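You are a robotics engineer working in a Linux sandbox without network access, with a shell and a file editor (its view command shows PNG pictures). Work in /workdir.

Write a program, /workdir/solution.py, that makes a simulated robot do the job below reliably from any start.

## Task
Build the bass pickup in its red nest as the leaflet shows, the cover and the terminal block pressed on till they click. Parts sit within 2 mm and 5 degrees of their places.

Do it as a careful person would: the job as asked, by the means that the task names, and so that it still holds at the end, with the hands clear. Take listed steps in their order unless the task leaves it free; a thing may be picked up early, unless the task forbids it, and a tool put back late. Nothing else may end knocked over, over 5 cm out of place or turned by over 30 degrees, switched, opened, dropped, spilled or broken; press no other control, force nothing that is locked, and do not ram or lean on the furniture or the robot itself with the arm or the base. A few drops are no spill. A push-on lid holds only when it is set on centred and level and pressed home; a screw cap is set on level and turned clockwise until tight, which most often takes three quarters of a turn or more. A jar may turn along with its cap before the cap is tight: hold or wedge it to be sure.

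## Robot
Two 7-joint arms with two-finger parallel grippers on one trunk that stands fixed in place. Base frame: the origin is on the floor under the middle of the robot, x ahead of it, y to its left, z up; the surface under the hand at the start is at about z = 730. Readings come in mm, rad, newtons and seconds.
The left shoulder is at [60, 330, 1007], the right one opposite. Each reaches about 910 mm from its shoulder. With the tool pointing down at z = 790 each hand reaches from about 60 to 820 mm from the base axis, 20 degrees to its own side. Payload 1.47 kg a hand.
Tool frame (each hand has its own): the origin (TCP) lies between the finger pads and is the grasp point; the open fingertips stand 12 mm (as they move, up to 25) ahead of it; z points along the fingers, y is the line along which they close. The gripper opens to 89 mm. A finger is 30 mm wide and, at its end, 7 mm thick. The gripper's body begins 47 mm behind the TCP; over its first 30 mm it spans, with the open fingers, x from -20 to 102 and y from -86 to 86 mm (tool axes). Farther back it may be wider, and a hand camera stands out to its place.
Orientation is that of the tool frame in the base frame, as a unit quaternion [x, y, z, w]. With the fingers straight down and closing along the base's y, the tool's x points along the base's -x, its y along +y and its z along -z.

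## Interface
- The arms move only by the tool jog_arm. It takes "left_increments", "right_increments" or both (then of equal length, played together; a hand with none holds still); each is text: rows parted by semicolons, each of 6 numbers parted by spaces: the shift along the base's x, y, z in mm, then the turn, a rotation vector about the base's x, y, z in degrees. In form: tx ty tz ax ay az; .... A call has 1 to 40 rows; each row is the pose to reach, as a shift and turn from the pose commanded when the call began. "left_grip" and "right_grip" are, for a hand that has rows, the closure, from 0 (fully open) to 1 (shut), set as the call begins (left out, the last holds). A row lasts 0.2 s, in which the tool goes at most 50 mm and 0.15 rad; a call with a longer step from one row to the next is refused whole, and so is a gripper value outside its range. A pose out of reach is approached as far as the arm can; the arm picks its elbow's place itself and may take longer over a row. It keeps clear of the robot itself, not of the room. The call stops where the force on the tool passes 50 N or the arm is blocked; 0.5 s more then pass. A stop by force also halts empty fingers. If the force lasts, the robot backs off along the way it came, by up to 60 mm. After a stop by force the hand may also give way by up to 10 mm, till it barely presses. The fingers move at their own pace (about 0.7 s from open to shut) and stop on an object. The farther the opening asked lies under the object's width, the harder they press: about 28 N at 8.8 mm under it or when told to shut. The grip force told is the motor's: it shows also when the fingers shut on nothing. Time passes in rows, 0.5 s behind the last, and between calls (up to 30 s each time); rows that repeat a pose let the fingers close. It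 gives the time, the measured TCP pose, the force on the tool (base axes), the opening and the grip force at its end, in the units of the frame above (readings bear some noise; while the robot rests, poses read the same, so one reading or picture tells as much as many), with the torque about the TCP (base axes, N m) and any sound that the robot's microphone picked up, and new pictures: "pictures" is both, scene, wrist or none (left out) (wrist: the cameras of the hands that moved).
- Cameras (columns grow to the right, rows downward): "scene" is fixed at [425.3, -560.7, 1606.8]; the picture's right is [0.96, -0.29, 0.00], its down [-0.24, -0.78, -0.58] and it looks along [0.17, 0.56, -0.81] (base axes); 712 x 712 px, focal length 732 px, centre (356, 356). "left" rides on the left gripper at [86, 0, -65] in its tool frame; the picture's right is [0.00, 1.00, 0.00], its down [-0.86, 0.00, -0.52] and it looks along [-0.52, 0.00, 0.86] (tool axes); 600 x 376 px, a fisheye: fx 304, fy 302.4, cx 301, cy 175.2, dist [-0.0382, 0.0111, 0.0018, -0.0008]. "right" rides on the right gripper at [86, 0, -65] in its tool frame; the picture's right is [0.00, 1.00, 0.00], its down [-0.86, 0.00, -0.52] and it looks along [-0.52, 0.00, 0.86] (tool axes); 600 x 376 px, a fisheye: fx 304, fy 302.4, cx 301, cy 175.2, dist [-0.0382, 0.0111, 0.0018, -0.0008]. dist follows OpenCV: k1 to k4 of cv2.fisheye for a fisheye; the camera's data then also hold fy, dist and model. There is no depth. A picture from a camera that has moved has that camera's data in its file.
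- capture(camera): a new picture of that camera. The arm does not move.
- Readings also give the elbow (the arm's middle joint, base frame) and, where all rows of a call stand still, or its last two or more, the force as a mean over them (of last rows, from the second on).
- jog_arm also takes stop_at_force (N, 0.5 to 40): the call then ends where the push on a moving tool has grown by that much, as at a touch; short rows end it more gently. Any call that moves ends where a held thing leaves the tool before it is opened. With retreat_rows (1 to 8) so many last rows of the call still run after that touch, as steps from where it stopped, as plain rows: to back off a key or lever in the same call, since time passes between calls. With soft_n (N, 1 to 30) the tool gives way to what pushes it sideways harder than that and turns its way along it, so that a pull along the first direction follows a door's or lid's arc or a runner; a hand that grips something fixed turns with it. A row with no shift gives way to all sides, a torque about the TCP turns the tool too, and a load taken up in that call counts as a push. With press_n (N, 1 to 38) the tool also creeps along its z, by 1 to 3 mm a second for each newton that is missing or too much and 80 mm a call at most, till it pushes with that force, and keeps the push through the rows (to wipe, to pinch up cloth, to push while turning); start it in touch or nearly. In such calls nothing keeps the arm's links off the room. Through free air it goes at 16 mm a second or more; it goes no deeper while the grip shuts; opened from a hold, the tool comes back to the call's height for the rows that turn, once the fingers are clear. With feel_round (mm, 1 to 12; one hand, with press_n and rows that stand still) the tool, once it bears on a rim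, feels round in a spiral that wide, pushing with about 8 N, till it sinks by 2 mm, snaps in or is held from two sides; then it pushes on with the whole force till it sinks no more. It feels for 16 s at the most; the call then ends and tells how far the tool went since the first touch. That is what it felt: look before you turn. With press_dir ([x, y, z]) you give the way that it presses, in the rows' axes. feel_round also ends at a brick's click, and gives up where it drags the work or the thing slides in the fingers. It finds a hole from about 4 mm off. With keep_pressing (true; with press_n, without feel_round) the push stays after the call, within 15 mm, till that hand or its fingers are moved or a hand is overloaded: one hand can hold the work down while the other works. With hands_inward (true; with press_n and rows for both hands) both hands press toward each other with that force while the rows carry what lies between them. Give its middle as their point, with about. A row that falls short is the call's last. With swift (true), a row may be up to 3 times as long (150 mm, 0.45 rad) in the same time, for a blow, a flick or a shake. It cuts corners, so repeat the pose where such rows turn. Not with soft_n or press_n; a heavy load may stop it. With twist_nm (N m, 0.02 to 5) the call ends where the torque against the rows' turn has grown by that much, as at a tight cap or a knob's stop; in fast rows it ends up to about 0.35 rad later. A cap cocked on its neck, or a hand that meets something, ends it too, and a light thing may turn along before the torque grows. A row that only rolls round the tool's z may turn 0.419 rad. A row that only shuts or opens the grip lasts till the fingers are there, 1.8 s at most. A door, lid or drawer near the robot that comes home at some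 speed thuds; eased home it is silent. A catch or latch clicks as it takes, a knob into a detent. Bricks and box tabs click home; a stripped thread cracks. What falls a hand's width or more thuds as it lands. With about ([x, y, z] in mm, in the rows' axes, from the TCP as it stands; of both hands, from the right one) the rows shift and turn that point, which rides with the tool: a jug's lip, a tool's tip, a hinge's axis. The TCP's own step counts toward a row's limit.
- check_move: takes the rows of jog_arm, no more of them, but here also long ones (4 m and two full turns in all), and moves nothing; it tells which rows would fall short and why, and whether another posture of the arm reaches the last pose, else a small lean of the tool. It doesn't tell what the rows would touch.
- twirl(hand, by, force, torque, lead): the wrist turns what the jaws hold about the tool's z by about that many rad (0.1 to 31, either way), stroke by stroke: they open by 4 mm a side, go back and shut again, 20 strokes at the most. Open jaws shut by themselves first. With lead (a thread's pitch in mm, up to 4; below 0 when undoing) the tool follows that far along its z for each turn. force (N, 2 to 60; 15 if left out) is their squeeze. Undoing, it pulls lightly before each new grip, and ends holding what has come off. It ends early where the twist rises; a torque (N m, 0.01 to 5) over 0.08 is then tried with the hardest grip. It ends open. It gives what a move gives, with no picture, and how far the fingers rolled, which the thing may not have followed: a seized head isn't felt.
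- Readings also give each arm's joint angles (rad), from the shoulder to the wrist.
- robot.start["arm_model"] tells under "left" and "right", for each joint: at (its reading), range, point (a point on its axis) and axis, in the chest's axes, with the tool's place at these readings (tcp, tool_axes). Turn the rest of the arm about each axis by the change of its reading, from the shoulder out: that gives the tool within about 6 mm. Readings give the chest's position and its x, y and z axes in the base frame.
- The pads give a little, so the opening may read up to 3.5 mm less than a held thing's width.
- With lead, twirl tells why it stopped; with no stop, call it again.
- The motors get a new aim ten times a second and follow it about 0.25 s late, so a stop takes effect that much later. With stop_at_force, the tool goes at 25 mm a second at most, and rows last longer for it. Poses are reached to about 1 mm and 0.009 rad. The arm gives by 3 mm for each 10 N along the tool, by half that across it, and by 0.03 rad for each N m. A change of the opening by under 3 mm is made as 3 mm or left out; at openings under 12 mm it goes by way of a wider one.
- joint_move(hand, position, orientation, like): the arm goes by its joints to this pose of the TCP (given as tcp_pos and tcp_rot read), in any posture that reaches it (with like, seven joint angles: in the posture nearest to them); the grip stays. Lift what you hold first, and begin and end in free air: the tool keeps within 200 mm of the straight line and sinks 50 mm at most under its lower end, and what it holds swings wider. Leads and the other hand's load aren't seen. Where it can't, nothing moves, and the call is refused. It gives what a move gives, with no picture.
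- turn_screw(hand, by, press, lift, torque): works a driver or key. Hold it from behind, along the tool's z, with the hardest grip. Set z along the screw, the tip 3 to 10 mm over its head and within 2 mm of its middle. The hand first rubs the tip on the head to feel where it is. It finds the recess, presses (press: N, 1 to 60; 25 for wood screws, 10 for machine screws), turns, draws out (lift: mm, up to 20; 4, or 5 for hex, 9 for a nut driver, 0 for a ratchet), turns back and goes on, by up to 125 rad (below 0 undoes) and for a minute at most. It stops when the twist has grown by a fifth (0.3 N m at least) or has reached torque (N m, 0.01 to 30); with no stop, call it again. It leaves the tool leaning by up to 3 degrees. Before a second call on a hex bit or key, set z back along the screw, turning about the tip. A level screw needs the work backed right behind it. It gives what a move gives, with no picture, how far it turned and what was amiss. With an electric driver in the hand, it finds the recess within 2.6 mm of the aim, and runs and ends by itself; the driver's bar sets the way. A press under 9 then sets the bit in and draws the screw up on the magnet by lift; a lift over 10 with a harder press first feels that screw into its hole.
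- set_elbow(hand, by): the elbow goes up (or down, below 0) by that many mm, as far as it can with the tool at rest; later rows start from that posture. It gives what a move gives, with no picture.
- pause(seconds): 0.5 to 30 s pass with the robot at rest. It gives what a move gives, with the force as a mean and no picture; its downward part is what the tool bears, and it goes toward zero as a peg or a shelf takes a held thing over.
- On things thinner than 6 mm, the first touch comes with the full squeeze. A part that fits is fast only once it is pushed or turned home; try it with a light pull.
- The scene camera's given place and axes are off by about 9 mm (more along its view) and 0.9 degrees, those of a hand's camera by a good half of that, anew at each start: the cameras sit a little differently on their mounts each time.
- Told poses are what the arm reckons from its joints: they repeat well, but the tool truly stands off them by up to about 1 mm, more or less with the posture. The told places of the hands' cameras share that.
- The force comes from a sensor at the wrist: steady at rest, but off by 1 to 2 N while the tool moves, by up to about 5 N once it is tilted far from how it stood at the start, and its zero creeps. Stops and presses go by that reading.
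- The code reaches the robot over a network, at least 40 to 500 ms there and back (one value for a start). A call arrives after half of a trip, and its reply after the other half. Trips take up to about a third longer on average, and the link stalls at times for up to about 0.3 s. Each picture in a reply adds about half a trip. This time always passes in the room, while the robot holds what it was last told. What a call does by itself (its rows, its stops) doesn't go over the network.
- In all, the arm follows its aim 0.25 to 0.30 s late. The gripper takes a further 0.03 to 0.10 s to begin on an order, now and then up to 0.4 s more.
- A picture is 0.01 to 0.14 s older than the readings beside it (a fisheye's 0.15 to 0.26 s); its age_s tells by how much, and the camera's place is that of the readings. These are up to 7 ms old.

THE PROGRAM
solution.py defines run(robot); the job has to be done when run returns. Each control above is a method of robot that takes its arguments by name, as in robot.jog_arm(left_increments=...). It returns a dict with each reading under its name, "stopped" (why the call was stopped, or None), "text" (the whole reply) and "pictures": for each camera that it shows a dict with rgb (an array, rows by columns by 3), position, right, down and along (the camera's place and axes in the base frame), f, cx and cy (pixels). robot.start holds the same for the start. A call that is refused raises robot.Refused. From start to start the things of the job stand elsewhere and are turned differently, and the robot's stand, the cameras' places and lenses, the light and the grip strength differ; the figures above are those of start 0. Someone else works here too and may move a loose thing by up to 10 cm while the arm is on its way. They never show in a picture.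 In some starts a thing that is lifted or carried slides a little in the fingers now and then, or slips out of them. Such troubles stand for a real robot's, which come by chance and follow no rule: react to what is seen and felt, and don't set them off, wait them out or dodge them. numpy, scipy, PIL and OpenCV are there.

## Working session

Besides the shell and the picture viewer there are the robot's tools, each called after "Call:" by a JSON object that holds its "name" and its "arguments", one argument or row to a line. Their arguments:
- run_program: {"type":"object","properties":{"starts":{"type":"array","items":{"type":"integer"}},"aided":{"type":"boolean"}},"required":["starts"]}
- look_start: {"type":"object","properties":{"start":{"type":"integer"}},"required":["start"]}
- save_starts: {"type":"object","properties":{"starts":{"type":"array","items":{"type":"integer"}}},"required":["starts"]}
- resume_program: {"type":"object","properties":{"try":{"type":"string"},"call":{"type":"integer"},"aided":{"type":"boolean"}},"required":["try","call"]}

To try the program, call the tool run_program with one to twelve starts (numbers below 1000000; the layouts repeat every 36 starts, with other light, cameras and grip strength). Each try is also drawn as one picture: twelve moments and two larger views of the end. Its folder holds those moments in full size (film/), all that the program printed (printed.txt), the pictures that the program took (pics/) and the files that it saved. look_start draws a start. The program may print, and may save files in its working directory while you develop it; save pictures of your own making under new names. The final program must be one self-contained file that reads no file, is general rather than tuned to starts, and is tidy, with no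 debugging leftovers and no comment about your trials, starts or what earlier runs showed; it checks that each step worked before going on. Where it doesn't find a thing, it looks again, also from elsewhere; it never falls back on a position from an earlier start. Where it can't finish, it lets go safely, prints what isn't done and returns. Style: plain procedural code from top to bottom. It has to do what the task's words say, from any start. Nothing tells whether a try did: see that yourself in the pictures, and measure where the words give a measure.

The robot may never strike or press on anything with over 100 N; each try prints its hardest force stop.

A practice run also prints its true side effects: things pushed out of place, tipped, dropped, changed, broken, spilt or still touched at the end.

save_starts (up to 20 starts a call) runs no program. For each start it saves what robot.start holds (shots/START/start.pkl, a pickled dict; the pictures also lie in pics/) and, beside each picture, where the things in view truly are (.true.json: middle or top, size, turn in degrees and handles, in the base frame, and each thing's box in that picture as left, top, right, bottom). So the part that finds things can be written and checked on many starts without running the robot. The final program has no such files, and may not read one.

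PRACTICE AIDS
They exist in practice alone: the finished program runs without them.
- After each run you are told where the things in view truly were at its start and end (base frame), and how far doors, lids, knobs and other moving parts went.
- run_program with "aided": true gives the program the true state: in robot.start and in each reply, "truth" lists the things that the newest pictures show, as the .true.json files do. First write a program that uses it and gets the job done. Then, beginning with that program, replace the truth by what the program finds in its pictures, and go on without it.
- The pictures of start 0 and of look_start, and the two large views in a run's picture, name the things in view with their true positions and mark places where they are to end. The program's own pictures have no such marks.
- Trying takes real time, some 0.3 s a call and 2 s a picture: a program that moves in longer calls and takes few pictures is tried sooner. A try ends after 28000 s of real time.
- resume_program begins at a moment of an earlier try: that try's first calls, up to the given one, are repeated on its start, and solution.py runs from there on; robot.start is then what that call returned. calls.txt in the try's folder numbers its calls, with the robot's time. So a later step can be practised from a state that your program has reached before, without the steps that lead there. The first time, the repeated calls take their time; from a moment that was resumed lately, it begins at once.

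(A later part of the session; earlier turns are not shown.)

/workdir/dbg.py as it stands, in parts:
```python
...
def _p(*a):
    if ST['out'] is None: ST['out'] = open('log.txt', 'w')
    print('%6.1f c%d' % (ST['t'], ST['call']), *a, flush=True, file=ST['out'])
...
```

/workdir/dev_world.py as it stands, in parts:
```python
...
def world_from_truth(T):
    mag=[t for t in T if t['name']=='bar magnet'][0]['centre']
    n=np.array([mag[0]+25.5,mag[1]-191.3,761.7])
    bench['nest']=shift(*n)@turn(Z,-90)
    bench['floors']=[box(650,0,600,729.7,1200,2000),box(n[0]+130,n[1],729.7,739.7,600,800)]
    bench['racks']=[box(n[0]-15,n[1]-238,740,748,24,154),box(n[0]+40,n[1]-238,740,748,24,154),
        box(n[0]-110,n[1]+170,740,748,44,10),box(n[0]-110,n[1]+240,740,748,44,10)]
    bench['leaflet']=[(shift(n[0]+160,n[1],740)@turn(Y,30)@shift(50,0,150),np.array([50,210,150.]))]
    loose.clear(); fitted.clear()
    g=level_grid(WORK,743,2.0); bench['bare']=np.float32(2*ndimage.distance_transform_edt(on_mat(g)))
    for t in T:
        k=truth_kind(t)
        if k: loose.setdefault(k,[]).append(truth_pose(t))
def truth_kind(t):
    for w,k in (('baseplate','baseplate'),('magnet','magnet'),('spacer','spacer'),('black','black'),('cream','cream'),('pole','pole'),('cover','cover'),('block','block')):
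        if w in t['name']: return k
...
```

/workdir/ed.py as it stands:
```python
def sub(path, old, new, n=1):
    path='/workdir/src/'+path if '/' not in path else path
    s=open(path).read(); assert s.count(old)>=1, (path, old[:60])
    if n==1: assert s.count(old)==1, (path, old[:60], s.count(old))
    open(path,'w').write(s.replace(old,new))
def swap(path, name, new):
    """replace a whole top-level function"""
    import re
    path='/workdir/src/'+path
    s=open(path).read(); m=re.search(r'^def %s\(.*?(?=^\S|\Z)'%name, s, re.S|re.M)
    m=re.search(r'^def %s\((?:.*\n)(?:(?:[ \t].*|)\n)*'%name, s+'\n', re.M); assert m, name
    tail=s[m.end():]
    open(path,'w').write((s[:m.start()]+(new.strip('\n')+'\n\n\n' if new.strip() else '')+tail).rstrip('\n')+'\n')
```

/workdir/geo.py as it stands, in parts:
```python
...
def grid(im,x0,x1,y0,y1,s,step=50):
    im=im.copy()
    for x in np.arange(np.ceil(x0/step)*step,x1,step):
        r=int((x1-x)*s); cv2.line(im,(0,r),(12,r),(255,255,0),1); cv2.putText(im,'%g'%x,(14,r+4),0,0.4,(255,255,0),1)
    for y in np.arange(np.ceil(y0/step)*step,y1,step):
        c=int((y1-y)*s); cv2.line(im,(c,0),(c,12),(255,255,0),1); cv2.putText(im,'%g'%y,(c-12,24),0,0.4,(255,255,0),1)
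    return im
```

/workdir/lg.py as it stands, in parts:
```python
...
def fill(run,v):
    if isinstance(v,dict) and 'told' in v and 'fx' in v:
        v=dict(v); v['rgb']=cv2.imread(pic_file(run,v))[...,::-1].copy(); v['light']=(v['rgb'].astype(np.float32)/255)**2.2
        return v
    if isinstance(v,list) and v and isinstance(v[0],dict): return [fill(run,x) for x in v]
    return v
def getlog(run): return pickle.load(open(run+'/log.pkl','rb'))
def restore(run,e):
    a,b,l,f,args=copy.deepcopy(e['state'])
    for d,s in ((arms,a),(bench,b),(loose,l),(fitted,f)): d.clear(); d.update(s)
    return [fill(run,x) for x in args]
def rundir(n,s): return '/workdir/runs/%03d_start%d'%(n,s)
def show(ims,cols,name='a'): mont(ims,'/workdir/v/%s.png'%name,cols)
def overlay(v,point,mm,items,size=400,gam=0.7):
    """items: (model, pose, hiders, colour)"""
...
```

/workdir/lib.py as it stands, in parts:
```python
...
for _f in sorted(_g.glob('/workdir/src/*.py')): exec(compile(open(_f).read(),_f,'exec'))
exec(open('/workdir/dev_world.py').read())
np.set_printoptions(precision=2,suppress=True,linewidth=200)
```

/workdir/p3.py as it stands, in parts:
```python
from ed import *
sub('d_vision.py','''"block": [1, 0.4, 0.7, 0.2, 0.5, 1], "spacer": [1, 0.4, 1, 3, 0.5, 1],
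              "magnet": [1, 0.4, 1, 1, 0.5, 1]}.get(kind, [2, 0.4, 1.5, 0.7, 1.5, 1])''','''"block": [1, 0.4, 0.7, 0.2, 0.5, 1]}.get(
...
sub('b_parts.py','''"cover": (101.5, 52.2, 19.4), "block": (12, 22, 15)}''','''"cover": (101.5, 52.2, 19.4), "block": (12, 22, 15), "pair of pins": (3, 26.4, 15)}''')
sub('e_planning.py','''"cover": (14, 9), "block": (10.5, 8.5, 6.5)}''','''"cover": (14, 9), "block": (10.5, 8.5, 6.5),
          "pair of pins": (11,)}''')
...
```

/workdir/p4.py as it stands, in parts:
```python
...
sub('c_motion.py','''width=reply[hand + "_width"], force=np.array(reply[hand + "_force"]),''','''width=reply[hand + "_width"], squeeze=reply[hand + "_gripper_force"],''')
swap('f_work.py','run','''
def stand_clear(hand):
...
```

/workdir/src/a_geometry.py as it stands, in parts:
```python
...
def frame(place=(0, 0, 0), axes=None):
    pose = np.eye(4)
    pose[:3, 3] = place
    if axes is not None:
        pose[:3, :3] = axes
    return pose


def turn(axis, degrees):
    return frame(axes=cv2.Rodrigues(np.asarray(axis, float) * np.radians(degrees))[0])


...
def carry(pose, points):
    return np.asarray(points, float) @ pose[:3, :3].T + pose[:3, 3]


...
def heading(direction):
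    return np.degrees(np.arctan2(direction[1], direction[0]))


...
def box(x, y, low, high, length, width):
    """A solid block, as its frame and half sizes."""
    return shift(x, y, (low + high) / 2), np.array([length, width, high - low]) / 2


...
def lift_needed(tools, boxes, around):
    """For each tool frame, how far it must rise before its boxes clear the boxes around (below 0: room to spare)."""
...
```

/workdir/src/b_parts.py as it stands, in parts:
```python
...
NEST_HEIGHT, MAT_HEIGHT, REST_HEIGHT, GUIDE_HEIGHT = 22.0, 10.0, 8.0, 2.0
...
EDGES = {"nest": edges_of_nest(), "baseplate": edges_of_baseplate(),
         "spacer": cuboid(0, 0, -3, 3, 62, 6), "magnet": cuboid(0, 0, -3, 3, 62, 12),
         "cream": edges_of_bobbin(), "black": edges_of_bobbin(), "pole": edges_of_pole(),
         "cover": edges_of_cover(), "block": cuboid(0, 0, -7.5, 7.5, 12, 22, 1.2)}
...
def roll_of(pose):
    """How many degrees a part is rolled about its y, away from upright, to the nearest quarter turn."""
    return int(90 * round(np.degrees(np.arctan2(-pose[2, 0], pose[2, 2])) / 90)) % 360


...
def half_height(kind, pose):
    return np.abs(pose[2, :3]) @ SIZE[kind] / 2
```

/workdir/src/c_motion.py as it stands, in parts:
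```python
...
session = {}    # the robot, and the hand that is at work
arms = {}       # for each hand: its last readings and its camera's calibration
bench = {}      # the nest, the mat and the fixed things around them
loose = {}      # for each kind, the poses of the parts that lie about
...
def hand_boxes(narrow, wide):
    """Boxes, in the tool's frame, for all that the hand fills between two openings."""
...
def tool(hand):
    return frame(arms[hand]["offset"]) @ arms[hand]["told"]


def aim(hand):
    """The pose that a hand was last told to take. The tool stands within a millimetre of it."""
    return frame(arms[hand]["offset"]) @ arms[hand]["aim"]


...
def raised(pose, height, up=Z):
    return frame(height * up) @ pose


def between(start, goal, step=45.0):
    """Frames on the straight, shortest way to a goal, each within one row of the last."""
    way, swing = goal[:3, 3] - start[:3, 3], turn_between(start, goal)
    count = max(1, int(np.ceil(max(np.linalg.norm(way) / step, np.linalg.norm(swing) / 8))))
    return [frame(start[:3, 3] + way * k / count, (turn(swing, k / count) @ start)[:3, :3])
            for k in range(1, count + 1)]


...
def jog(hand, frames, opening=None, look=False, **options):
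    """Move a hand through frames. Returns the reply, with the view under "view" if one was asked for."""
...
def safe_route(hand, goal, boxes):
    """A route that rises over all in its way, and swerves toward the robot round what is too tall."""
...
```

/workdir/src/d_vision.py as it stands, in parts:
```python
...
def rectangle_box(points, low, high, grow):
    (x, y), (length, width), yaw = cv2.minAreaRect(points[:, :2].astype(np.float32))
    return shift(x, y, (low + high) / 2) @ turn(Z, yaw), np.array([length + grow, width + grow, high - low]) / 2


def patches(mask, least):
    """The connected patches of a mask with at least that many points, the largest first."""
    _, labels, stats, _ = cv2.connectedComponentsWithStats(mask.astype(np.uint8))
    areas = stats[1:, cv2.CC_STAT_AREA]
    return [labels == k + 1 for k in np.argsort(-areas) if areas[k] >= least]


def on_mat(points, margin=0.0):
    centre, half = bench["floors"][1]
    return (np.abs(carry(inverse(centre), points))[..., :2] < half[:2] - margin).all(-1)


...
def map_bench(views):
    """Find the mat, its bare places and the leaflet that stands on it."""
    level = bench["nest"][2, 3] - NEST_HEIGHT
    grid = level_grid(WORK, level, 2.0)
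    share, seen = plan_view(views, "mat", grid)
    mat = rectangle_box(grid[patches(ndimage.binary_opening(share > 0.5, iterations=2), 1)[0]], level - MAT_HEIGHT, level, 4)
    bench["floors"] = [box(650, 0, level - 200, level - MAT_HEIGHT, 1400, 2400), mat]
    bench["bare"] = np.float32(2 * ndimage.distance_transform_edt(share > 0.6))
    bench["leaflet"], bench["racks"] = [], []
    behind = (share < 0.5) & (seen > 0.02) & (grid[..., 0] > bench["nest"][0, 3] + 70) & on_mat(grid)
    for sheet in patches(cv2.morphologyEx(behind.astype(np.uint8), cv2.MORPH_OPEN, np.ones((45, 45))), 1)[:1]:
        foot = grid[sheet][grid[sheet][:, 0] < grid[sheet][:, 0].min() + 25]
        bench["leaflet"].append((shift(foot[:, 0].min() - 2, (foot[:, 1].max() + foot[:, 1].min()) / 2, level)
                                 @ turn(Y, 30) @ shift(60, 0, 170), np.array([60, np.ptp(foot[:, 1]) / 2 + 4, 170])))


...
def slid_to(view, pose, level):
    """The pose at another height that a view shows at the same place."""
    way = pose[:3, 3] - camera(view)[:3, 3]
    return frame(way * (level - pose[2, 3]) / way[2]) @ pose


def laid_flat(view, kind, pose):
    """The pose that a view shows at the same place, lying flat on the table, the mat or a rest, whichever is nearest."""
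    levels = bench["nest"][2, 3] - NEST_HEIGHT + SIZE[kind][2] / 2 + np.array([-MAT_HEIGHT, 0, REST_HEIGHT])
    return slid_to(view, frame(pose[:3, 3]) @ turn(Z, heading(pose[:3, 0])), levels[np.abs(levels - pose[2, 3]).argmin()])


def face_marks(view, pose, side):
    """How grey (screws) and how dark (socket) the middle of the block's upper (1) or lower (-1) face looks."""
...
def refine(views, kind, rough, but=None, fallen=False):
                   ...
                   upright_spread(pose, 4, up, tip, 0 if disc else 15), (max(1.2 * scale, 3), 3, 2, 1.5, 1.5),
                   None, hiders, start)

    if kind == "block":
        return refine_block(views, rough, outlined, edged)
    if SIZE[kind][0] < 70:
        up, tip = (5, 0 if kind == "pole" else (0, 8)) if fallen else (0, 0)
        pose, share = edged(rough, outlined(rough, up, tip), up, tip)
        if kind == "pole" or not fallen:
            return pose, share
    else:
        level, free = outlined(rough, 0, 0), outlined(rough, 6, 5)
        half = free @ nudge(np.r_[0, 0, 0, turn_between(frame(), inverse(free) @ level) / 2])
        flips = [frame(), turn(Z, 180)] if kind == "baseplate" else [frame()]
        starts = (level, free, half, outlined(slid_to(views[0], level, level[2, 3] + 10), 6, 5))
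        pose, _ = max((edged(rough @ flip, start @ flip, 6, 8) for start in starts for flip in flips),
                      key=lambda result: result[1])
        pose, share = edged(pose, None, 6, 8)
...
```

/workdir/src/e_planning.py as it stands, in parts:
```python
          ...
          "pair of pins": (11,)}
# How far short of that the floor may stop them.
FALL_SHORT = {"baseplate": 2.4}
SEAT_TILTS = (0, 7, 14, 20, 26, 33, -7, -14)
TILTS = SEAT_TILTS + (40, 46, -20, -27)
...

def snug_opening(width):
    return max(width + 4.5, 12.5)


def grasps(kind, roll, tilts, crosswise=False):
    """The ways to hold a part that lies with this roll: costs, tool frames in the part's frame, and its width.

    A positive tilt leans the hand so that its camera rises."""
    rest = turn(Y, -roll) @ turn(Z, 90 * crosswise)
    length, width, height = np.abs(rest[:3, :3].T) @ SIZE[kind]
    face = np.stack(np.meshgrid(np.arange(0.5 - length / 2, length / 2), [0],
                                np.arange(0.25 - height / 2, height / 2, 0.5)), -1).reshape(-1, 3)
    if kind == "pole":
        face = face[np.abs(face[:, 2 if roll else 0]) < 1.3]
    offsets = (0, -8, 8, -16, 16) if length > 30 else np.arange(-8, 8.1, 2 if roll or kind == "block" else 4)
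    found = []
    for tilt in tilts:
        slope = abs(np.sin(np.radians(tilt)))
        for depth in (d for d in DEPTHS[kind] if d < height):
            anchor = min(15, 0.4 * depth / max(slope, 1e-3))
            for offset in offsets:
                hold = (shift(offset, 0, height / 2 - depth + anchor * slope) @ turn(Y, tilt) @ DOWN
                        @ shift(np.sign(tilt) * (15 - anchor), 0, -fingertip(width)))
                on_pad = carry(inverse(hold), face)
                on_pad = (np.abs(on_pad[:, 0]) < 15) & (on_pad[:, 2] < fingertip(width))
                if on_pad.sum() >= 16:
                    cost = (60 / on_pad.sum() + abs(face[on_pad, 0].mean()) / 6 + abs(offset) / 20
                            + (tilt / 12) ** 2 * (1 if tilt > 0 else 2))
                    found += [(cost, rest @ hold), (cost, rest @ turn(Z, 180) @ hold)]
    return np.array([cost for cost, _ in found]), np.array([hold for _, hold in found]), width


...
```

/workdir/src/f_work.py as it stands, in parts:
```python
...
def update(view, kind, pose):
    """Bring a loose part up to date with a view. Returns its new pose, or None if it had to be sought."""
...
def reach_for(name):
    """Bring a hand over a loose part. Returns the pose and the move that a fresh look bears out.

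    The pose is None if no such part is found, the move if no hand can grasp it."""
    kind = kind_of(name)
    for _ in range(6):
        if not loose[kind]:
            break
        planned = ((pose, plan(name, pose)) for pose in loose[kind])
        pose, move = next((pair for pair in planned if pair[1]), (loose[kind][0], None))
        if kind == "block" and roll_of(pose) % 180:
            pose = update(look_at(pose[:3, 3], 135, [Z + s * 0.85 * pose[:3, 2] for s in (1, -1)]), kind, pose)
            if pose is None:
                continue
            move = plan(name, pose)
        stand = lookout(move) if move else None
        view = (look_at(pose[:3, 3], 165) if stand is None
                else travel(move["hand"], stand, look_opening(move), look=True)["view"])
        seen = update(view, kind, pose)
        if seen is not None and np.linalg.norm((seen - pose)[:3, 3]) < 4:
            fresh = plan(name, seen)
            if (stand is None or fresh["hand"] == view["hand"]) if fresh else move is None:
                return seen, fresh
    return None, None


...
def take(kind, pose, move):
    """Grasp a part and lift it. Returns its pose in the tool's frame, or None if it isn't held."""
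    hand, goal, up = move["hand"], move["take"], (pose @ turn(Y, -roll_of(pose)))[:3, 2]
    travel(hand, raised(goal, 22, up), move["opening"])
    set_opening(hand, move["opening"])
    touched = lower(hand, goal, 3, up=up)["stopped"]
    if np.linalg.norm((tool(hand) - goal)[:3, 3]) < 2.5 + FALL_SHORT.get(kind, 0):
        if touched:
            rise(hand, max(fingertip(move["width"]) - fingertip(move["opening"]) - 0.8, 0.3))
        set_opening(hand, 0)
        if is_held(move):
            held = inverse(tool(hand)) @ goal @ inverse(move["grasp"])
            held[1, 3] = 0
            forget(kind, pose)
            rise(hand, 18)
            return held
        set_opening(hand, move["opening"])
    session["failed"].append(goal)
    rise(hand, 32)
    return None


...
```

Call:
{"name": "run_program", "arguments": {
  "starts": [182,187,201,208,212],
  "aided": true
}}

```text
start 182: the program ran to its end; ended at 150 s after 56 calls; force stops 0; side effects: none; picture: runs/017_start182/film.png
truly, at the start (base frame, mm): pickup baseplate middle [459.0, -40.0, 747.0], turned 85.0 degrees; bar magnet middle [627.0, 215.0, 751.0], turned -90.0 degrees; maple spacer middle [617.0, 315.0, 751.0], turned -90.0 degrees; maple spacer middle [657.0, 315.0, 751.0], turned -90.0 degrees; black coil bobbin middle [506.0, 213.0, 746.0], turned -71.0 degrees; cream coil bobbin middle [782.0, 344.0, 746.0], turned -176.0 degrees; pole piece middle [741.0, -128.0, 751.0], turned -11.0 degrees; pole piece middle [553.0, -5.0, 751.0], turned -26.0 degrees; pole piece middle [669.0, -112.0, 751.0], turned -110.0 degrees; pole piece middle [749.0, -7.0, 751.0], turned -173.0 degrees; pole piece middle [466.0, 123.0, 735.0], turned 84.0 degrees; pole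 piece middle [717.0, -145.0, 751.0], turned -43.0 degrees; pole piece middle [706.0, -361.0, 751.0], turned -171.0 degrees; pole piece middle [754.0, -284.0, 751.0], turned 41.0 degrees; pickup cover middle [469.0, -202.0, 748.0], turned -115.0 degrees; terminal block middle [529.0, 68.0, 746.0], turned -112.0 degrees
truly, at the end (base frame, mm): pickup baseplate middle [459.0, -40.0, 747.0], turned 85.0 degrees; bar magnet middle [627.0, 215.0, 751.0], turned -90.0 degrees; maple spacer middle [617.0, 315.0, 751.0], turned -90.0 degrees; maple spacer middle [657.0, 315.0, 751.0], turned -90.0 degrees; black coil bobbin middle [506.0, 213.0, 746.0], turned -71.0 degrees; cream coil bobbin middle [782.0, 344.0, 746.0], turned -176.0 degrees; pole piece middle [741.0, -128.0, 751.0], turned -11.0 degrees; pole piece middle [553.0, -5.0, 751.0], turned -26.0 degrees; pole piece middle [669.0, -112.0, 751.0], turned -110.0 degrees; pole piece middle [749.0, -7.0, 751.0], turned -173.0 degrees; pole piece middle [539.0, -60.0, 751.0], turned 122.0 degrees; pole piece middle [717.0, -145.0, 751.0], turned -43.0 degrees; pole piece middle [754.0, -284.0, 751.0], turned 41.0 degrees; pickup cover middle [469.0, -202.0, 748.0], turned -115.0 degrees; terminal block middle [530.0, -118.0, 747.0], turned 90.0 degrees

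start 187: the program ran to its end; ended at 141 s after 56 calls; force stops 0; side effects: none; picture: runs/017_start187/film.png
truly, at the start (base frame, mm): pickup baseplate middle [439.0, 167.0, 746.0], turned 6.0 degrees; bar magnet middle [627.0, 265.0, 751.0], turned -90.0 degrees; maple spacer middle [617.0, 365.0, 751.0], turned -90.0 degrees; maple spacer middle [657.0, 365.0, 751.0], turned -90.0 degrees; black coil bobbin middle [714.0, 253.0, 746.0], turned 98.0 degrees; cream coil bobbin middle [767.0, 19.0, 746.0], turned 107.0 degrees; pole piece middle [741.0, -141.0, 751.0], turned -138.0 degrees; pole piece middle [491.0, -69.0, 751.0], turned 105.0 degrees; pole piece middle [715.0, -186.0, 751.0], turned -70.0 degrees; pole piece middle [568.0, 3.0, 751.0], turned 131.0 degrees; pole piece middle [461.0, -97.0, 735.0], turned 90.0 degrees; pole piece middle [593.0, -179.0, 751.0], turned -171.0 degrees; pole piece middle [527.0, -33.0, 751.0], turned -145.0 degrees; pole piece middle [546.0, -216.0, 751.0], turned -142.0 degrees; pickup cover middle [560.0, -109.0, 750.0], turned -93.0 degrees; terminal block middle [436.0, -15.0, 736.0], turned 65.0 degrees
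truly, at the end (base frame, mm): pickup baseplate middle [439.0, 167.0, 746.0], turned 6.0 degrees; bar magnet middle [627.0, 265.0, 751.0], turned -90.0 degrees; maple spacer middle [617.0, 365.0, 751.0], turned -90.0 degrees; maple spacer middle [657.0, 365.0, 751.0], turned -90.0 degrees; black coil bobbin middle [714.0, 253.0, 746.0], turned 98.0 degrees; cream coil bobbin middle [767.0, 19.0, 746.0], turned 107.0 degrees; pole piece middle [741.0, -141.0, 751.0], turned -138.0 degrees; pole piece middle [491.0, -69.0, 751.0], turned 105.0 degrees; pole piece middle [715.0, -186.0, 751.0], turned -70.0 degrees; pole piece middle [568.0, 3.0, 751.0], turned 131.0 degrees; pole piece middle [529.0, 50.0, 751.0], turned 148.0 degrees; pole piece middle [593.0, -179.0, 751.0], turned -171.0 degrees; pole piece middle [527.0, -33.0, 751.0], turned -145.0 degrees; pole piece middle [546.0, -216.0, 751.0], turned -142.0 degrees; pickup cover middle [560.0, -109.0, 750.0], turned -93.0 degrees; terminal block middle [539.0, 112.0, 747.0], turned 90.0 degrees

start 201: the program ran to its end; ended at 265 s after 85 calls; force stops 0; side effects: none; picture: runs/017_start201/film.png
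truly, at the start (base frame, mm): pickup baseplate middle [535.0, 281.0, 755.0], turned 110.0 degrees; bar magnet middle [627.0, 165.0, 751.0], turned -90.0 degrees; maple spacer middle [617.0, 265.0, 751.0], turned -90.0 degrees; maple spacer middle [657.0, 265.0, 751.0], turned -90.0 degrees; black coil bobbin middle [532.0, 46.0, 746.0], turned 140.0 degrees; cream coil bobbin middle [772.0, 252.0, 746.0], turned 88.0 degrees; pole piece middle [747.0, -4.0, 751.0], turned -69.0 degrees; pole piece middle [446.0, -201.0, 741.0], turned -152.0 degrees; pole piece middle [730.0, -299.0, 751.0], turned -52.0 degrees; pole piece middle [600.0, -184.0, 751.0], turned -91.0 degrees; pole piece middle [575.0, -118.0, 751.0], turned 139.0 degrees; pole piece middle [726.0, -136.0, 751.0], turned -103.0 degrees; pole piece middle [670.0, -193.0, 751.0], turned -132.0 degrees; pole piece middle [460.0, -103.0, 741.0], turned 150.0 degrees; pickup cover middle [725.0, -416.0, 750.0], turned 7.0 degrees; terminal block middle [463.0, -274.0, 737.0], turned -151.0 degrees
truly, at the end (base frame, mm): pickup baseplate middle [535.0, 281.0, 755.0], turned 110.0 degrees; bar magnet middle [627.0, 165.0, 751.0], turned -90.0 degrees; maple spacer middle [617.0, 265.0, 751.0], turned -90.0 degrees; maple spacer middle [657.0, 265.0, 751.0], turned -90.0 degrees; black coil bobbin middle [532.0, 46.0, 746.0], turned 140.0 degrees; cream coil bobbin middle [772.0, 252.0, 746.0], turned 88.0 degrees; pole piece middle [747.0, -4.0, 751.0], turned -69.0 degrees; pole piece middle [446.0, -201.0, 741.0], turned -152.0 degrees; pole piece middle [730.0, -299.0, 751.0], turned -52.0 degrees; pole piece middle [600.0, -184.0, 751.0], turned -91.0 degrees; pole piece middle [575.0, -118.0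, 751.0], turned 139.0 degrees; pole piece middle [726.0, -136.0, 751.0], turned -103.0 degrees; pole piece middle [670.0, -193.0, 751.0], turned -132.0 degrees; pole piece middle [460.0, -103.0, 741.0], turned 150.0 degrees; pickup cover middle [725.0, -416.0, 750.0], turned 7.0 degrees; terminal block middle [528.0, -31.0, 747.0], turned 0.0 degrees

start 208: the program ran to its end; ended at 190 s after 71 calls; force stops 0; side effects: none; picture: runs/017_start208/film.png
truly, at the start (base frame, mm): pickup baseplate middle [492.0, 119.0, 750.0], turned -71.0 degrees; bar magnet middle [627.0, 165.0, 751.0], turned -90.0 degrees; maple spacer middle [617.0, 265.0, 751.0], turned -90.0 degrees; maple spacer middle [657.0, 265.0, 751.0], turned -90.0 degrees; black coil bobbin middle [735.0, 118.0, 746.0], turned 11.0 degrees; cream coil bobbin middle [861.0, 261.0, 746.0], turned 117.0 degrees; pole piece middle [535.0, -336.0, 751.0], turned -174.0 degrees; pole piece middle [505.0, -137.0, 751.0], turned -40.0 degrees; pole piece middle [605.0, -190.0, 751.0], turned 52.0 degrees; pole piece middle [714.0, -367.0, 751.0], turned 177.0 degrees; pole piece middle [514.0, -52.0, 751.0], turned 31.0 degrees; pole piece middle [726.0, -319.0, 751.0], turned 141.0 degrees; pole piece middle [577.0, -185.0, 751.0], turned 176.0 degrees; pole piece middle [462.0, -186.0, 735.0], turned -89.0 degrees; pickup cover middle [455.0, -276.0, 746.0], turned -112.0 degrees; terminal block middle [684.0, -422.0, 746.0], turned 134.0 degrees
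truly, at the end (base frame, mm): pickup baseplate middle [492.0, 119.0, 750.0], turned -71.0 degrees; bar magnet middle [627.0, 165.0, 751.0], turned -90.0 degrees; maple spacer middle [617.0, 265.0, 751.0], turned -90.0 degrees; maple spacer middle [657.0, 265.0, 751.0], turned -90.0 degrees; black coil bobbin middle [735.0, 118.0, 746.0], turned 11.0 degrees; pole piece middle [535.0, -336.0, 751.0], turned -174.0 degrees; pole piece middle [505.0, -137.0, 751.0], turned -40.0 degrees; pole piece middle [605.0, -190.0, 751.0], turned 52.0 degrees; pole piece middle [714.0, -367.0, 751.0], turned 177.0 degrees; pole piece middle [514.0, -52.0, 751.0], turned 31.0 degrees; pole piece middle [726.0, -319.0, 751.0], turned 141.0 degrees; pole piece middle [577.0, -185.0, 751.0], turned 176.0 degrees; pole piece middle [529.0, -1.0, 751.0], turned -59.0 degrees; pickup cover middle [455.0, -276.0, 746.0], turned -112.0 degrees; terminal block middle [578.0, 101.0, 747.0], turned -180.0 degrees

start 212: the program ran to its end; ended at 128 s after 42 calls; force stops 0; side effects: none; picture: runs/017_start212/film.png
truly, at the start (base frame, mm): pickup baseplate middle [498.0, 276.0, 754.0], turned -172.0 degrees; bar magnet middle [627.0, 265.0, 751.0], turned -90.0 degrees; maple spacer middle [617.0, 365.0, 751.0], turned -90.0 degrees; maple spacer middle [657.0, 365.0, 751.0], turned -90.0 degrees; black coil bobbin middle [617.0, 447.0, 746.0], turned -15.0 degrees; cream coil bobbin middle [869.0, 316.0, 746.0], turned 179.0 degrees; pole piece middle [762.0, 58.0, 751.0], turned 73.0 degrees; pole piece middle [489.0, -122.0, 751.0], turned 65.0 degrees; pole piece middle [736.0, 62.0, 751.0], turned -72.0 degrees; pole piece middle [723.0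, -227.0, 751.0], turned 177.0 degrees; pole piece middle [463.0, -175.0, 741.0], turned -104.0 degrees; pole piece middle [465.0, 110.0, 735.0], turned -86.0 degrees; pole piece middle [607.0, -184.0, 751.0], turned -123.0 degrees; pole piece middle [612.0, -213.0, 751.0], turned 90.0 degrees; pickup cover middle [522.0, 53.0, 750.0], turned 90.0 degrees; terminal block middle [590.0, -301.0, 746.0], turned 173.0 degrees
truly, at the end (base frame, mm): pickup baseplate middle [498.0, 276.0, 754.0], turned -172.0 degrees; bar magnet middle [627.0, 265.0, 751.0], turned -90.0 degrees; maple spacer middle [617.0, 365.0, 751.0], turned -90.0 degrees; maple spacer middle [657.0, 365.0, 751.0], turned -90.0 degrees; black coil bobbin middle [617.0, 447.0, 746.0], turned -15.0 degrees; cream coil bobbin middle [869.0, 316.0, 746.0], turned 179.0 degrees; pole piece middle [762.0, 58.0, 751.0], turned 73.0 degrees; pole piece middle [489.0, -122.0, 751.0], turned 65.0 degrees; pole piece middle [736.0, 62.0, 751.0], turned -72.0 degrees; pole piece middle [723.0, -227.0, 751.0], turned 177.0 degrees; pole piece middle [463.0, -175.0, 741.0], turned -104.0 degrees; pole piece middle [465.0, 110.0, 735.0], turned -86.0 degrees; pole piece middle [607.0, -184.0, 751.0], turned -123.0 degrees; pole piece middle [612.0, -213.0, 751.0], turned 90.0 degrees; pickup cover middle [522.0, 53.0, 750.0], turned 90.0 degrees; terminal block middle [530.0, -51.0, 747.0], turned -89.0 degrees
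```

```bash
cd /workdir && for s in 201 208 212; do echo == $s; cut -c1-170 runs/017_start$s/log.txt | grep -v "calibrate\|sight_held" | cut -c1-330; done; grep -h map_parts runs/017_start212/log.txt; python3 - <<'EOF'
exec(open('/workdir/lg.py').read())
for s in (182,187,201,208,212):
    L=getlog(rundir(17,s)); print(s,[(t['name'][:5],t['tilt']) for t in L[-1]['truth'] if truth_kind(t) in('block','pole') and (t['tilt'] or 'block' in t['name'])])
EOF
```

```text
== 201
  49.7 c14 map_parts baseplate:[535 280 747] block:[ 464 -273  737]L cream:[771 251 747] cover:[ 725 -415  750] magnet:[628 166 751] spacer:[658 265 751],[617 264 751] bl
  64.9 c16 examine block #16 [ 463.34 -273.93  737.12] d[-0.26 -1.32 -0.37] lean 180
  69.5 c19 lower touch left [-0.02 -0.05  4.74] F [-0.7 -0.6  0.1]
  71.0 c20 take block right tilt -0 cost 4.6 drop 0.0 open 32 seat False w 32.0 FAILED
  80.7 c22 judge block [ 463.48 -273.55  736.68 -174.59  -43.63   -0.06] 1.13
  80.7 c22 search_near block True [ 463.48 -273.55  736.68 -174.59  -43.63   -0.06]
  89.4 c23 examine block #23 [ 463.52 -273.61  736.94] d[ 0.03 -0.06  0.26] lean 180
  98.1 c26 lower touch left [-0.15 -0.15  5.05] F [-0.4 -0.4  0.3]
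  99.7 c27 take block right tilt 0 cost 4.8 drop 0.0 open 32 seat False w 31.7 FAILED
 107.2 c29 judge block [ 463.43 -273.59  736.8   174.5    44.12    0.02] 1.23
 107.2 c29 search_near block True [ 463.43 -273.59  736.8   174.5    44.12    0.02]
 115.7 c30 examine block #30 [ 463.15 -273.71  736.98] d[-0.28 -0.13  0.18] lean 180
 125.3 c33 lower free left [ 0.49 -0.09 -0.12] F [-0.2 -0.6  0.1]
 127.7 c35 take block right tilt 7 cost 6.0 drop 0.0 open 32 seat False w 22.1 
 133.5 c38 lower touch left [0.27 0.2  3.12] F [-0.2 -0.3  0.5]
 137.7 c41 set_down block True
 139.4 c42 examine block #42 [530.55 -29.21 747.07] d[ 0.3   0.47 -0.48] lean 180
 148.1 c44 examine block #44 [ 502.1  -103.21  747.11] d[-28.45 -74.     0.03] lean 180
 163.1 c48 judge block [ 501.92 -103.    746.93 -153.32  -94.27   -0.06] 1.03
 163.1 c48 search_near block True [ 501.92 -103.    746.93 -153.32  -94.27   -0.06]
 165.8 c49 examine block #49 [ 502.25 -102.69  746.96] d[0.33 0.3  0.03] lean 180
 174.9 c51 examine block #51 [ 502.36 -103.25  746.98] d[ 0.11 -0.56  0.02] lean 180
 184.6 c53 examine block #53 [ 502.63 -102.68  746.95] d[ 0.26  0.57 -0.03] lean 180
 194.5 c55 examine block #55 [ 502.17 -103.83  747.08] d[-0.45 -1.14  0.13] lean 180
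 203.5 c57 examine block #57 [ 502.42 -102.81  747.01] d[ 0.25  1.01 -0.08] lean 180
 213.3 c60 lower free left [0.02 0.12 0.15] F [0.4 0.  0.4]
 215.7 c62 take block left tilt -22 cost 11.8 drop 0.9 open 32 seat False w 21.4 
 225.5 c65 lower touch left [0.23 0.44 3.49] F [ 0.5 -0.7  0.9]
 229.6 c68 set_down block True
 232.8 c69 examine block #69 [530.86 -27.61 745.69] d[0.69 2.   0.07] lean 90
 235.0 c70 examine block #70 [531.43 -27.64 745.38] d[ 0.58 -0.03 -0.31] lean 90
 237.3 c71 examine block #71 [531.39 -27.39 745.4 ] d[-0.04  0.25  0.02] lean 90
 242.3 c74 lower free left [ 0.18  0.14 -0.27] F [0.2 0.5 0.5]
 244.7 c76 take block left tilt -22 cost 10.5 drop 0.0 open 32 seat False w 22.1 
 253.4 c79 lower touch left [-0.16  0.2   3.28] F [0.5 0.2 0.8]
 257.6 c82 set_down block True
 260.7 c83 examine block #83 [528.46 -29.91 747.17] d[-1.38 -0.1  -0.29] lean 0
 264.8 c84 cpu 21 elbow (624.2, 38) nest [652.79 -26.46 762.05]
== 208
  50.2 c14 map_parts baseplate:[492 119 742] block:[ 684 -421  745]L cream:[861 261 746] cover:[ 456 -276  746] magnet:[627 165 751] spacer:[618 265 751],[658 266 751] bl
  60.2 c15 examine pole #15 [ 461.85 -185.86  734.34] d[1.85 1.14 0.  ] lean 90
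  65.5 c18 lower free left [-0.03  0.28 -0.03] F [0.2 0.1 0.2]
  68.3 c20 take pole left tilt -0 cost 3.7 drop 0.0 open 19 seat False w 9.1 
  75.0 c23 lower touch left [0.09 0.14 4.05] F [0.2 0.1 0.7]
  79.7 c26 set_down pole True
  81.8 c27 examine pole #27 [532.09   2.72 744.34] d[1.97 2.58 0.  ] lean 90
  88.3 c28 examine pole #28 [529.1    0.1  744.34] d[-2.99 -2.62  0.  ] lean 90
  94.4 c31 lower free left [-0.22 -0.11 -0.23] F [0.1 0.1 0.3]
  97.1 c33 take pole left tilt -26 cost 16.3 drop 1.5 open 19 seat False w 9.1 
 105.6 c36 lower touch left [ 0.17 -0.17  4.68] F [-0.1 -0.2 -0.2]
 110.3 c39 set_down pole True
 113.6 c40 examine pole #40 [531.12  -0.81 751.38] d[ 0.91 -0.71  0.  ] lean 0
 121.9 c42 examine block #42 [ 684.22 -421.13  745.33] d[-0.11 -0.43 -0.12] lean 90
 124.2 c43 examine block #43 [ 684.4  -421.49  745.55] d[ 0.18 -0.36  0.22] lean 90
 129.7 c46 lower free left [-0.42 -0.44 -0.65] F [ 0.5 -0.4 -0.1]
 132.4 c48 take block right tilt 0 cost 3.9 drop 0.0 open 32 seat False w 22.0 
 142.2 c51 lower touch left [ 0.18 -0.06  3.48] F [0.3 0.3 0.6]
 147.3 c54 set_down block True
 149.4 c55 examine block #55 [ 550.6  -100.91  745.44] d[ 0.38 -0.8  -0.4 ] lean 90
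 151.9 c56 examine block #56 [ 550.4  -100.43  745.14] d[-0.19  0.48 -0.3 ] lean 90
 158.8 c57 examine block #57 [ 550.29 -100.05  745.49] d[-0.11  0.38  0.35] lean 90
 164.4 c60 lower free left [0.17 0.26 0.17] F [ 0.7 -0.4  0.4]
 167.1 c62 take block right tilt -22 cost 11.4 drop 0.0 open 32 seat False w 22.0 
 176.4 c65 lower touch left [0.37 0.2  3.63] F [ 0.  -0.1  0.6]
 181.1 c68 set_down block True
 184.4 c69 examine block #69 [579.19 100.19 746.97] d[-1.22 -0.06 -0.29] lean 0
 189.3 c70 cpu 13 elbow (594.0, 41) nest [652.67 -26.94 761.84]
== 212
  48.9 c14 map_parts baseplate:[500 274 746] block:[ 590 -301  746]L cream:[869 315 746] cover:[523  52 750] magnet:[627 265 751] spacer:[617 364 751],[658 364 751] black
  58.3 c15 examine pole #15 [469.25 109.42 734.41] d[1.75 0.92 0.  ] lean 90
  62.7 c18 lower touch left [-0.39 -0.31  8.99] F [0.1 0.1 0.7]
  64.4 c19 take pole left tilt -0 cost 4.3 drop 0.0 open 19 seat False w 18.7 FAILED
  71.1 c21 judge pole [464.76 109.23 734.02  -3.12  89.96   3.12] 1.02
  71.1 c21 judge pole [627.09 131.4  771.58  -3.39  89.95   3.39] 0.66
  71.1 c21 judge pole [629.11   8.43 774.1    0.     0.     0.  ] 0.68
  71.1 c21 judge pole [616.11   6.74 772.74   0.     0.     0.  ] 0.68
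  71.1 c21 judge pole [602.73  20.01 771.45   0.     0.     0.  ] 0.78
  71.1 c21 judge pole [609.32 125.96 769.2  -96.8   46.26  96.8 ] 0.64
  71.1 c21 search_near pole True [464.76 109.23 734.02  -3.12  89.96   3.12]
  71.1 c21 plan pole 1 NONE at [464.76 109.23 734.02  -3.12  89.96   3.12]
  76.3 c22 examine pole #22 [736.96  61.23 750.91] d[ 0.96 -0.77  0.  ] lean 0
  84.1 c24 examine block #24 [ 659.51 -307.19  745.67] d[69.38 -6.49 -0.21] lean 90
  93.9 c26 judge block [ 686.34 -309.27  745.07  -60.46   74.45   60.48] 1.22
  93.9 c26 search_near block True [ 686.34 -309.27  745.07  -60.46   74.45   60.48]
  96.5 c27 examine block #27 [ 686.   -309.2   745.31] d[-0.34  0.07  0.23] lean 90
  98.8 c28 examine block #28 [ 686.51 -309.52  745.41] d[ 0.51 -0.32  0.1 ] lean 90
 104.1 c31 lower free left [-0.14 -0.02  0.02] F [ 0.2  0.1 -0.1]
 107.0 c33 take block right tilt -22 cost 10.6 drop 0.0 open 32 seat False w 22.1 
 117.0 c36 lower touch left [ 0.5  -0.52  4.13] F [0.5 0.2 0.2]
 121.4 c39 set_down block True
 124.5 c40 examine block #40 [530.13 -52.02 747.17] d[-0.4  -1.4  -0.16] lean 0
 128.0 c41 cpu 13 elbow (592.1, 23) nest [652.85  72.66 761.91]
  48.9 c14 map_parts baseplate:[500 274 746] block:[ 590 -301  746]L cream:[869 315 746] cover:[523  52 750] magnet:[627 265 751] spacer:[617 364 751],[658 364 751] black:[617 445 746] pole:[736  62 751],[ 722 -226  751],[762  58 751],[ 608 -184  751],[ 613 -212  751],[ 492 -122  751],[ 464 -175  741],[468 108 734]L
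182 [('pole ', 180), ('termi', 0)]
187 [('pole ', 180), ('termi', 0)]
201 [('termi', 0)]
208 [('pole ', 180), ('termi', 0)]
212 [('pole ', 90), ('termi', 0)]
```

```bash
cd /workdir && cat > t28.py <<'EOF'
exec(open('/workdir/lg.py').read())
out=[]
for run in sorted(glob.glob('/workdir/runs/01[67]_*')):
    L=getlog(run); e=[e for e in L if e['fn']=='map_parts'][0]; b=e['state'][1]; c,h=b['floors'][1]; n=b['nest'][:3,3]
    P=carry(c,np.array(list(product((-1,1),(-1,1),(1,))))*h)-n; P=P[np.argsort(P[:,0])]
    print(run[-3:],'near x %.1f %.1f  y %.1f %.1f'%(P[0,0],P[1,0],P[:,1].min(),P[:,1].max()),'far %.0f'%P[3,0])
run=rundir(17,212); L=getlog(run); M=[e for e in L if e['fn']=='map_parts'][0]
e=[e for e in L if e['fn']=='plan' and e['result'] is None][0]; name,pose=restore(run,e); bench['bare']=M['bare'].astype(np.float32)
session.update(failed=[],hand=e['hand']); print([p[:3,3] for p in loose['pole']],pose[:3,:3])
pose=next(p for p in loose['pole'] if np.allclose(p,pose))
c,holds,w=grasps('pole',90,TILTS); T=pose@holds
print(np.sort(lift_needed(T,hand_boxes(w,w+2),bench['floors']))[:12], np.sort(lift_needed(T,hand_boxes(w,w+2),bench['floors'][:1]))[:5],bench['floors'][0][0][2,3]+bench['floors'][0][1][2])
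V=[e for e in L if e['fn']=='examine'][0]; v,k,g=restore(run,V)
ims=[overlay(v,g[:3,3],40,[(EDGES['pole'],V['result'],[],(0,255,255))],400)]
run=rundir(17,208); L=getlog(run)
for V in [e for e in L if e['fn']=='examine'][2:4]:
    v,k,g=restore(run,V); ims.append(overlay(v,g[:3,3],22,[],400))
show(ims,3)
EOF
python3 t28.py
```

```text
152 near x -175.2 -175.2  y -414.9 421.1 far 307
153 near x -173.5 -173.5  y -415.2 418.8 far 257
154 near x -172.8 -172.8  y -416.3 419.7 far 307
155 near x -173.3 -173.3  y -415.0 421.0 far 307
156 near x -172.4 -172.4  y -415.1 418.9 far 308
157 near x -174.3 -174.3  y -413.1 418.9 far 258
159 near x -173.0 -173.0  y -417.0 419.0 far 257
160 near x -174.7 -174.7  y -414.0 420.0 far 257
161 near x -173.8 -173.8  y -415.8 418.2 far 258
162 near x -174.6 -174.6  y -415.1 418.9 far 257
182 near x -175.5 -175.5  y -414.9 419.1 far 307
187 near x -172.8 -172.8  y -415.3 418.7 far 307
201 near x -172.8 -172.8  y -415.5 418.5 far 307
208 near x -176.7 -176.7  y -415.1 420.9 far 307
212 near x -172.8 -172.8  y -414.7 417.3 far 307
[array([464.76, 109.23, 734.02]), array([736.  ,  62.  , 750.91]), array([ 722.5 , -226.  ,  750.91]), array([761.5 ,  57.5 , 750.91]), array([ 608.5 , -184.  ,  750.91]), array([ 613.  , -212.5 ,  750.91]), array([ 491.5 , -122.5 ,  750.91]), array([ 464.5 , -175.  ,  740.91])] [[ 0.   -0.07  1.  ]
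 [ 0.    1.    0.07]
 [-1.   -0.    0.  ]]
[-0.36 -0.36 -0.36 -0.36 -0.36 -0.36 -0.36 -0.36 -0.36 -0.36 -0.36 -0.36] [-0.36 -0.36 -0.36 -0.36 -0.36] 729.9126574768236
```

View /workdir/v/a.png

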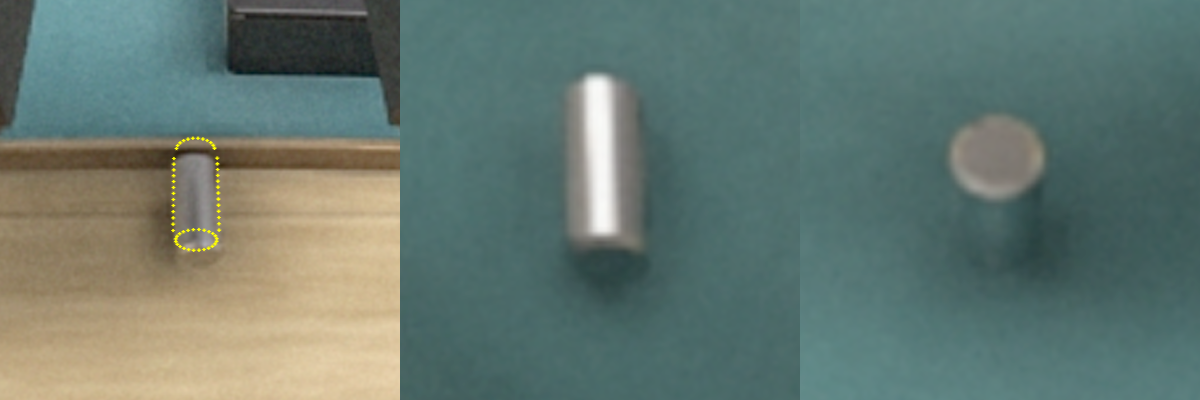

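```bash
cd /workdir && python3 - <<'EOF'
exec(open('/workdir/lg.py').read())
L=getlog(rundir(17,201))
for e in L:
    if e['fn']=='plan' and 48<=e['call']<=58:
        m=e['result']; print(e['call'],e['hand'],m['hand'],'%.1f'%m['cost'],m['take'][:3,3],m['take'][:3,2],m['goal'][:3,3],roll_of(m['goal']))
EOF
```

```text
48 left left 11.1 [ 495.59 -115.49  773.06] [ 0.17  0.33 -0.93] [530.   -30.   747.05] 90
49 left right 11.8 [508.64 -90.27 773.11] [-0.17 -0.33 -0.93] [530.   -30.   747.05] 90
49 left right 11.8 [508.64 -90.27 773.11] [-0.17 -0.33 -0.93] [530.   -30.   747.05] 90
51 right left 11.7 [ 495.77 -115.58  773.12] [ 0.18  0.33 -0.93] [530.   -30.   747.05] 90
51 right left 11.7 [ 495.77 -115.58  773.12] [ 0.18  0.33 -0.93] [530.   -30.   747.05] 90
53 left right 11.8 [508.91 -90.2  773.1 ] [-0.17 -0.33 -0.93] [530.   -30.   747.05] 90
53 left right 11.8 [508.91 -90.2  773.1 ] [-0.17 -0.33 -0.93] [530.   -30.   747.05] 90
55 right left 11.7 [ 495.64 -116.19  773.22] [ 0.17  0.33 -0.93] [530.   -30.   747.05] 90
55 right left 11.7 [ 495.64 -116.19  773.22] [ 0.17  0.33 -0.93] [530.   -30.   747.05] 90
57 left left 11.8 [508.91 -90.44 773.15] [-0.17 -0.33 -0.93] [530.   -30.   747.05] 90
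```

```bash
cd /workdir && cat > p5.py <<'EOF'
from ed import *
sub('d_vision.py','''    centre, half = bench["floors"][1]
''','''    centre, half = bench["mat"]
''')
sub('d_vision.py','''    mat = rectangle_box(grid[patches(ndimage.binary_opening(share > 0.5, iterations=2), 1)[0]], level - MAT_HEIGHT, level, 4)
    bench["floors"] = [box(650, 0, level - 200, level - MAT_HEIGHT, 1400, 2400), mat]
''','''    mat = grid[patches(ndimage.binary_opening(share > 0.5, iterations=2), 1)[0]]
    bench["mat"] = rectangle_box(mat, level - MAT_HEIGHT, level, 4)
    bench["floors"] = [box(650, 0, level - 200, level - MAT_HEIGHT, 1400, 2400), rectangle_box(mat, level - MAT_HEIGHT, level, 11)]
''')
swap('d_vision.py','laid_flat','''
def laid_flat(view, kind, pose):
    """The pose that a view shows at the same place, lying flat on the table, the mat or a rest, whichever is nearest."""
    flat = frame(pose[:3, 3]) @ turn(Z, heading(pose[:3, 1]) - 90) @ turn(Y, roll_of(pose))
    levels = bench["nest"][2, 3] - NEST_HEIGHT + half_height(kind, flat) + np.array([-MAT_HEIGHT, 0, REST_HEIGHT])
    return slid_to(view, flat, levels[np.abs(levels - pose[2, 3]).argmin()])
''')
sub('d_vision.py','''        if kind == "pole" or not fallen:
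            return pose, share''','''        if not fallen:
            return pose, share''')
sub('e_planning.py','''    offsets = (0, -8, 8, -16, 16) if length > 30 else np.arange(-8, 8.1, 2 if roll or kind == "block" else 4)
''','''    offsets = np.arange(-16, 17, 8) if length > 30 else np.arange(-8, 9, 4) if length < 10 else np.arange(-14, 15, 2)
''')
sub('e_planning.py','''# How far short of that the floor may stop them.
FALL_SHORT = {"baseplate": 2.4}
''','')
sub('e_planning.py','''def snug_opening(width):''','''def may_fall_short(kind):
    """How far short of their depth the floor may stop the fingertips."""
    return 2.4 if kind == "baseplate" else 0.8


def snug_opening(width):''')
sub('e_planning.py','FALL_SHORT.get(kind, 0)','may_fall_short(kind)')
sub('f_work.py','2.5 + FALL_SHORT.get(kind, 0)','2 + may_fall_short(kind)')
sub('f_work.py','''    for _ in range(6):
        if not loose[kind]:''','''    for look in range(6):
        if not loose[kind]:''')
sub('f_work.py','''            if (stand is None or fresh["hand"] == view["hand"]) if fresh else move is None:''','''            if (look > 1 or stand is None or fresh["hand"] == view["hand"]) if fresh else move is None:''')
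s=open('dev_world.py').read().replace("    bench['racks']=[","    bench['mat']=bench['floors'][1]\n    bench['racks']=[")
open('dev_world.py','w').write(s)
s=open('lg.py').read().replace("    return [fill(run,x) for x in args]","    if 'floors' in bench: bench.setdefault('mat',bench['floors'][1])\n    return [fill(run,x) for x in args]")
open('lg.py','w').write(s)
EOF
python3 p5.py
cat > drops.py <<'EOF'


# ---- development only: let parts fall on purpose to exercise the recovery
DROPS = {'todo': None}
_travel0, _install0 = travel, install
def install(name):
    if DROPS['todo'] is None:
        DROPS['rng'] = np.random.default_rng(int(abs(bench['nest'][:3, 3].sum()) * 1e4) % 100000)
    DROPS['todo'] = DROP_PLAN.get(name, 0)
    if name == STOP_AT: raise RuntimeError('test ends')
    return _install0(name)
def travel(hand, goal, opening=None, load=(), look=False):
    if not load or not DROPS['todo'] or np.linalg.norm(goal[:2, 3] - bench['nest'][:2, 3]) > 80:
        return _travel0(hand, goal, opening, load, look)
    DROPS['todo'] -= 1
    width = arms[hand]['width']
    rows = safe_route(hand, goal, hand_boxes(width, width) + list(load))
    far = [np.linalg.norm(r[:2, 3] - goal[:2, 3]) for r in rows]
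    at = DROPS['rng'].uniform(0, 120)
    k = max(1, next(i for i, d in enumerate(far) if d <= at))
    jog(hand, rows[:k])
    here = aim(hand); share = DROPS['rng'].uniform(0, 1)
    mid = frame(here[:3, 3] + share * (rows[k][:3, 3] - here[:3, 3]), here[:3, :3]) if k < len(rows) else here
    jog(hand, [mid] + between(mid, rows[min(k + 1, len(rows) - 1)], 30)[:3], width + 10)
    _p('DROP at %s' % tool(hand)[:3, 3])
    jog(hand, between(aim(hand), raised(aim(hand), 12), 6))
    reply = jog(hand, [aim(hand)] * 2, 0)
    reply['view'] = None
    return reply
EOF
cat > dp1.py <<'EOF'
DROP_PLAN = {'baseplate': 1, 'spacer 1': 1, 'spacer 2': 1, 'magnet': 1, 'cream bobbin': 1, 'black bobbin': 1}
STOP_AT = 'pole 1'
EOF
./mk.sh dbg.py drops.py dp1.py; python3 t_plan.py 2 21 32 8 2>&1 | cut -c1-400
```

```text
1837 solution.py
2 [652.  24.] 3s pol R0/0(4,d0) R-26/57(17,d1) R0/0(3,d4) | blo L-22/56(11,d0) L0/0(1,d0)
21 [652. -26.] 3s blo R0/0(4,d0) R-22/56(11,d1) R-22/56(11,d0) R0/0(1,d0)
32 [652.  74.] 2s cre L40/40(22,d0,sk-15) L0/0(0,d0) | pol L-26/57(17,d1) L0/0(2,d4) | blo R-22/56(12,d0) R0/0(1,d0)
8 [652.  74.] 2s pol R-26/57(17,d1) L0/0(3,d4) | blo R-22/56(11,d0) R0/0(1,d0)
```

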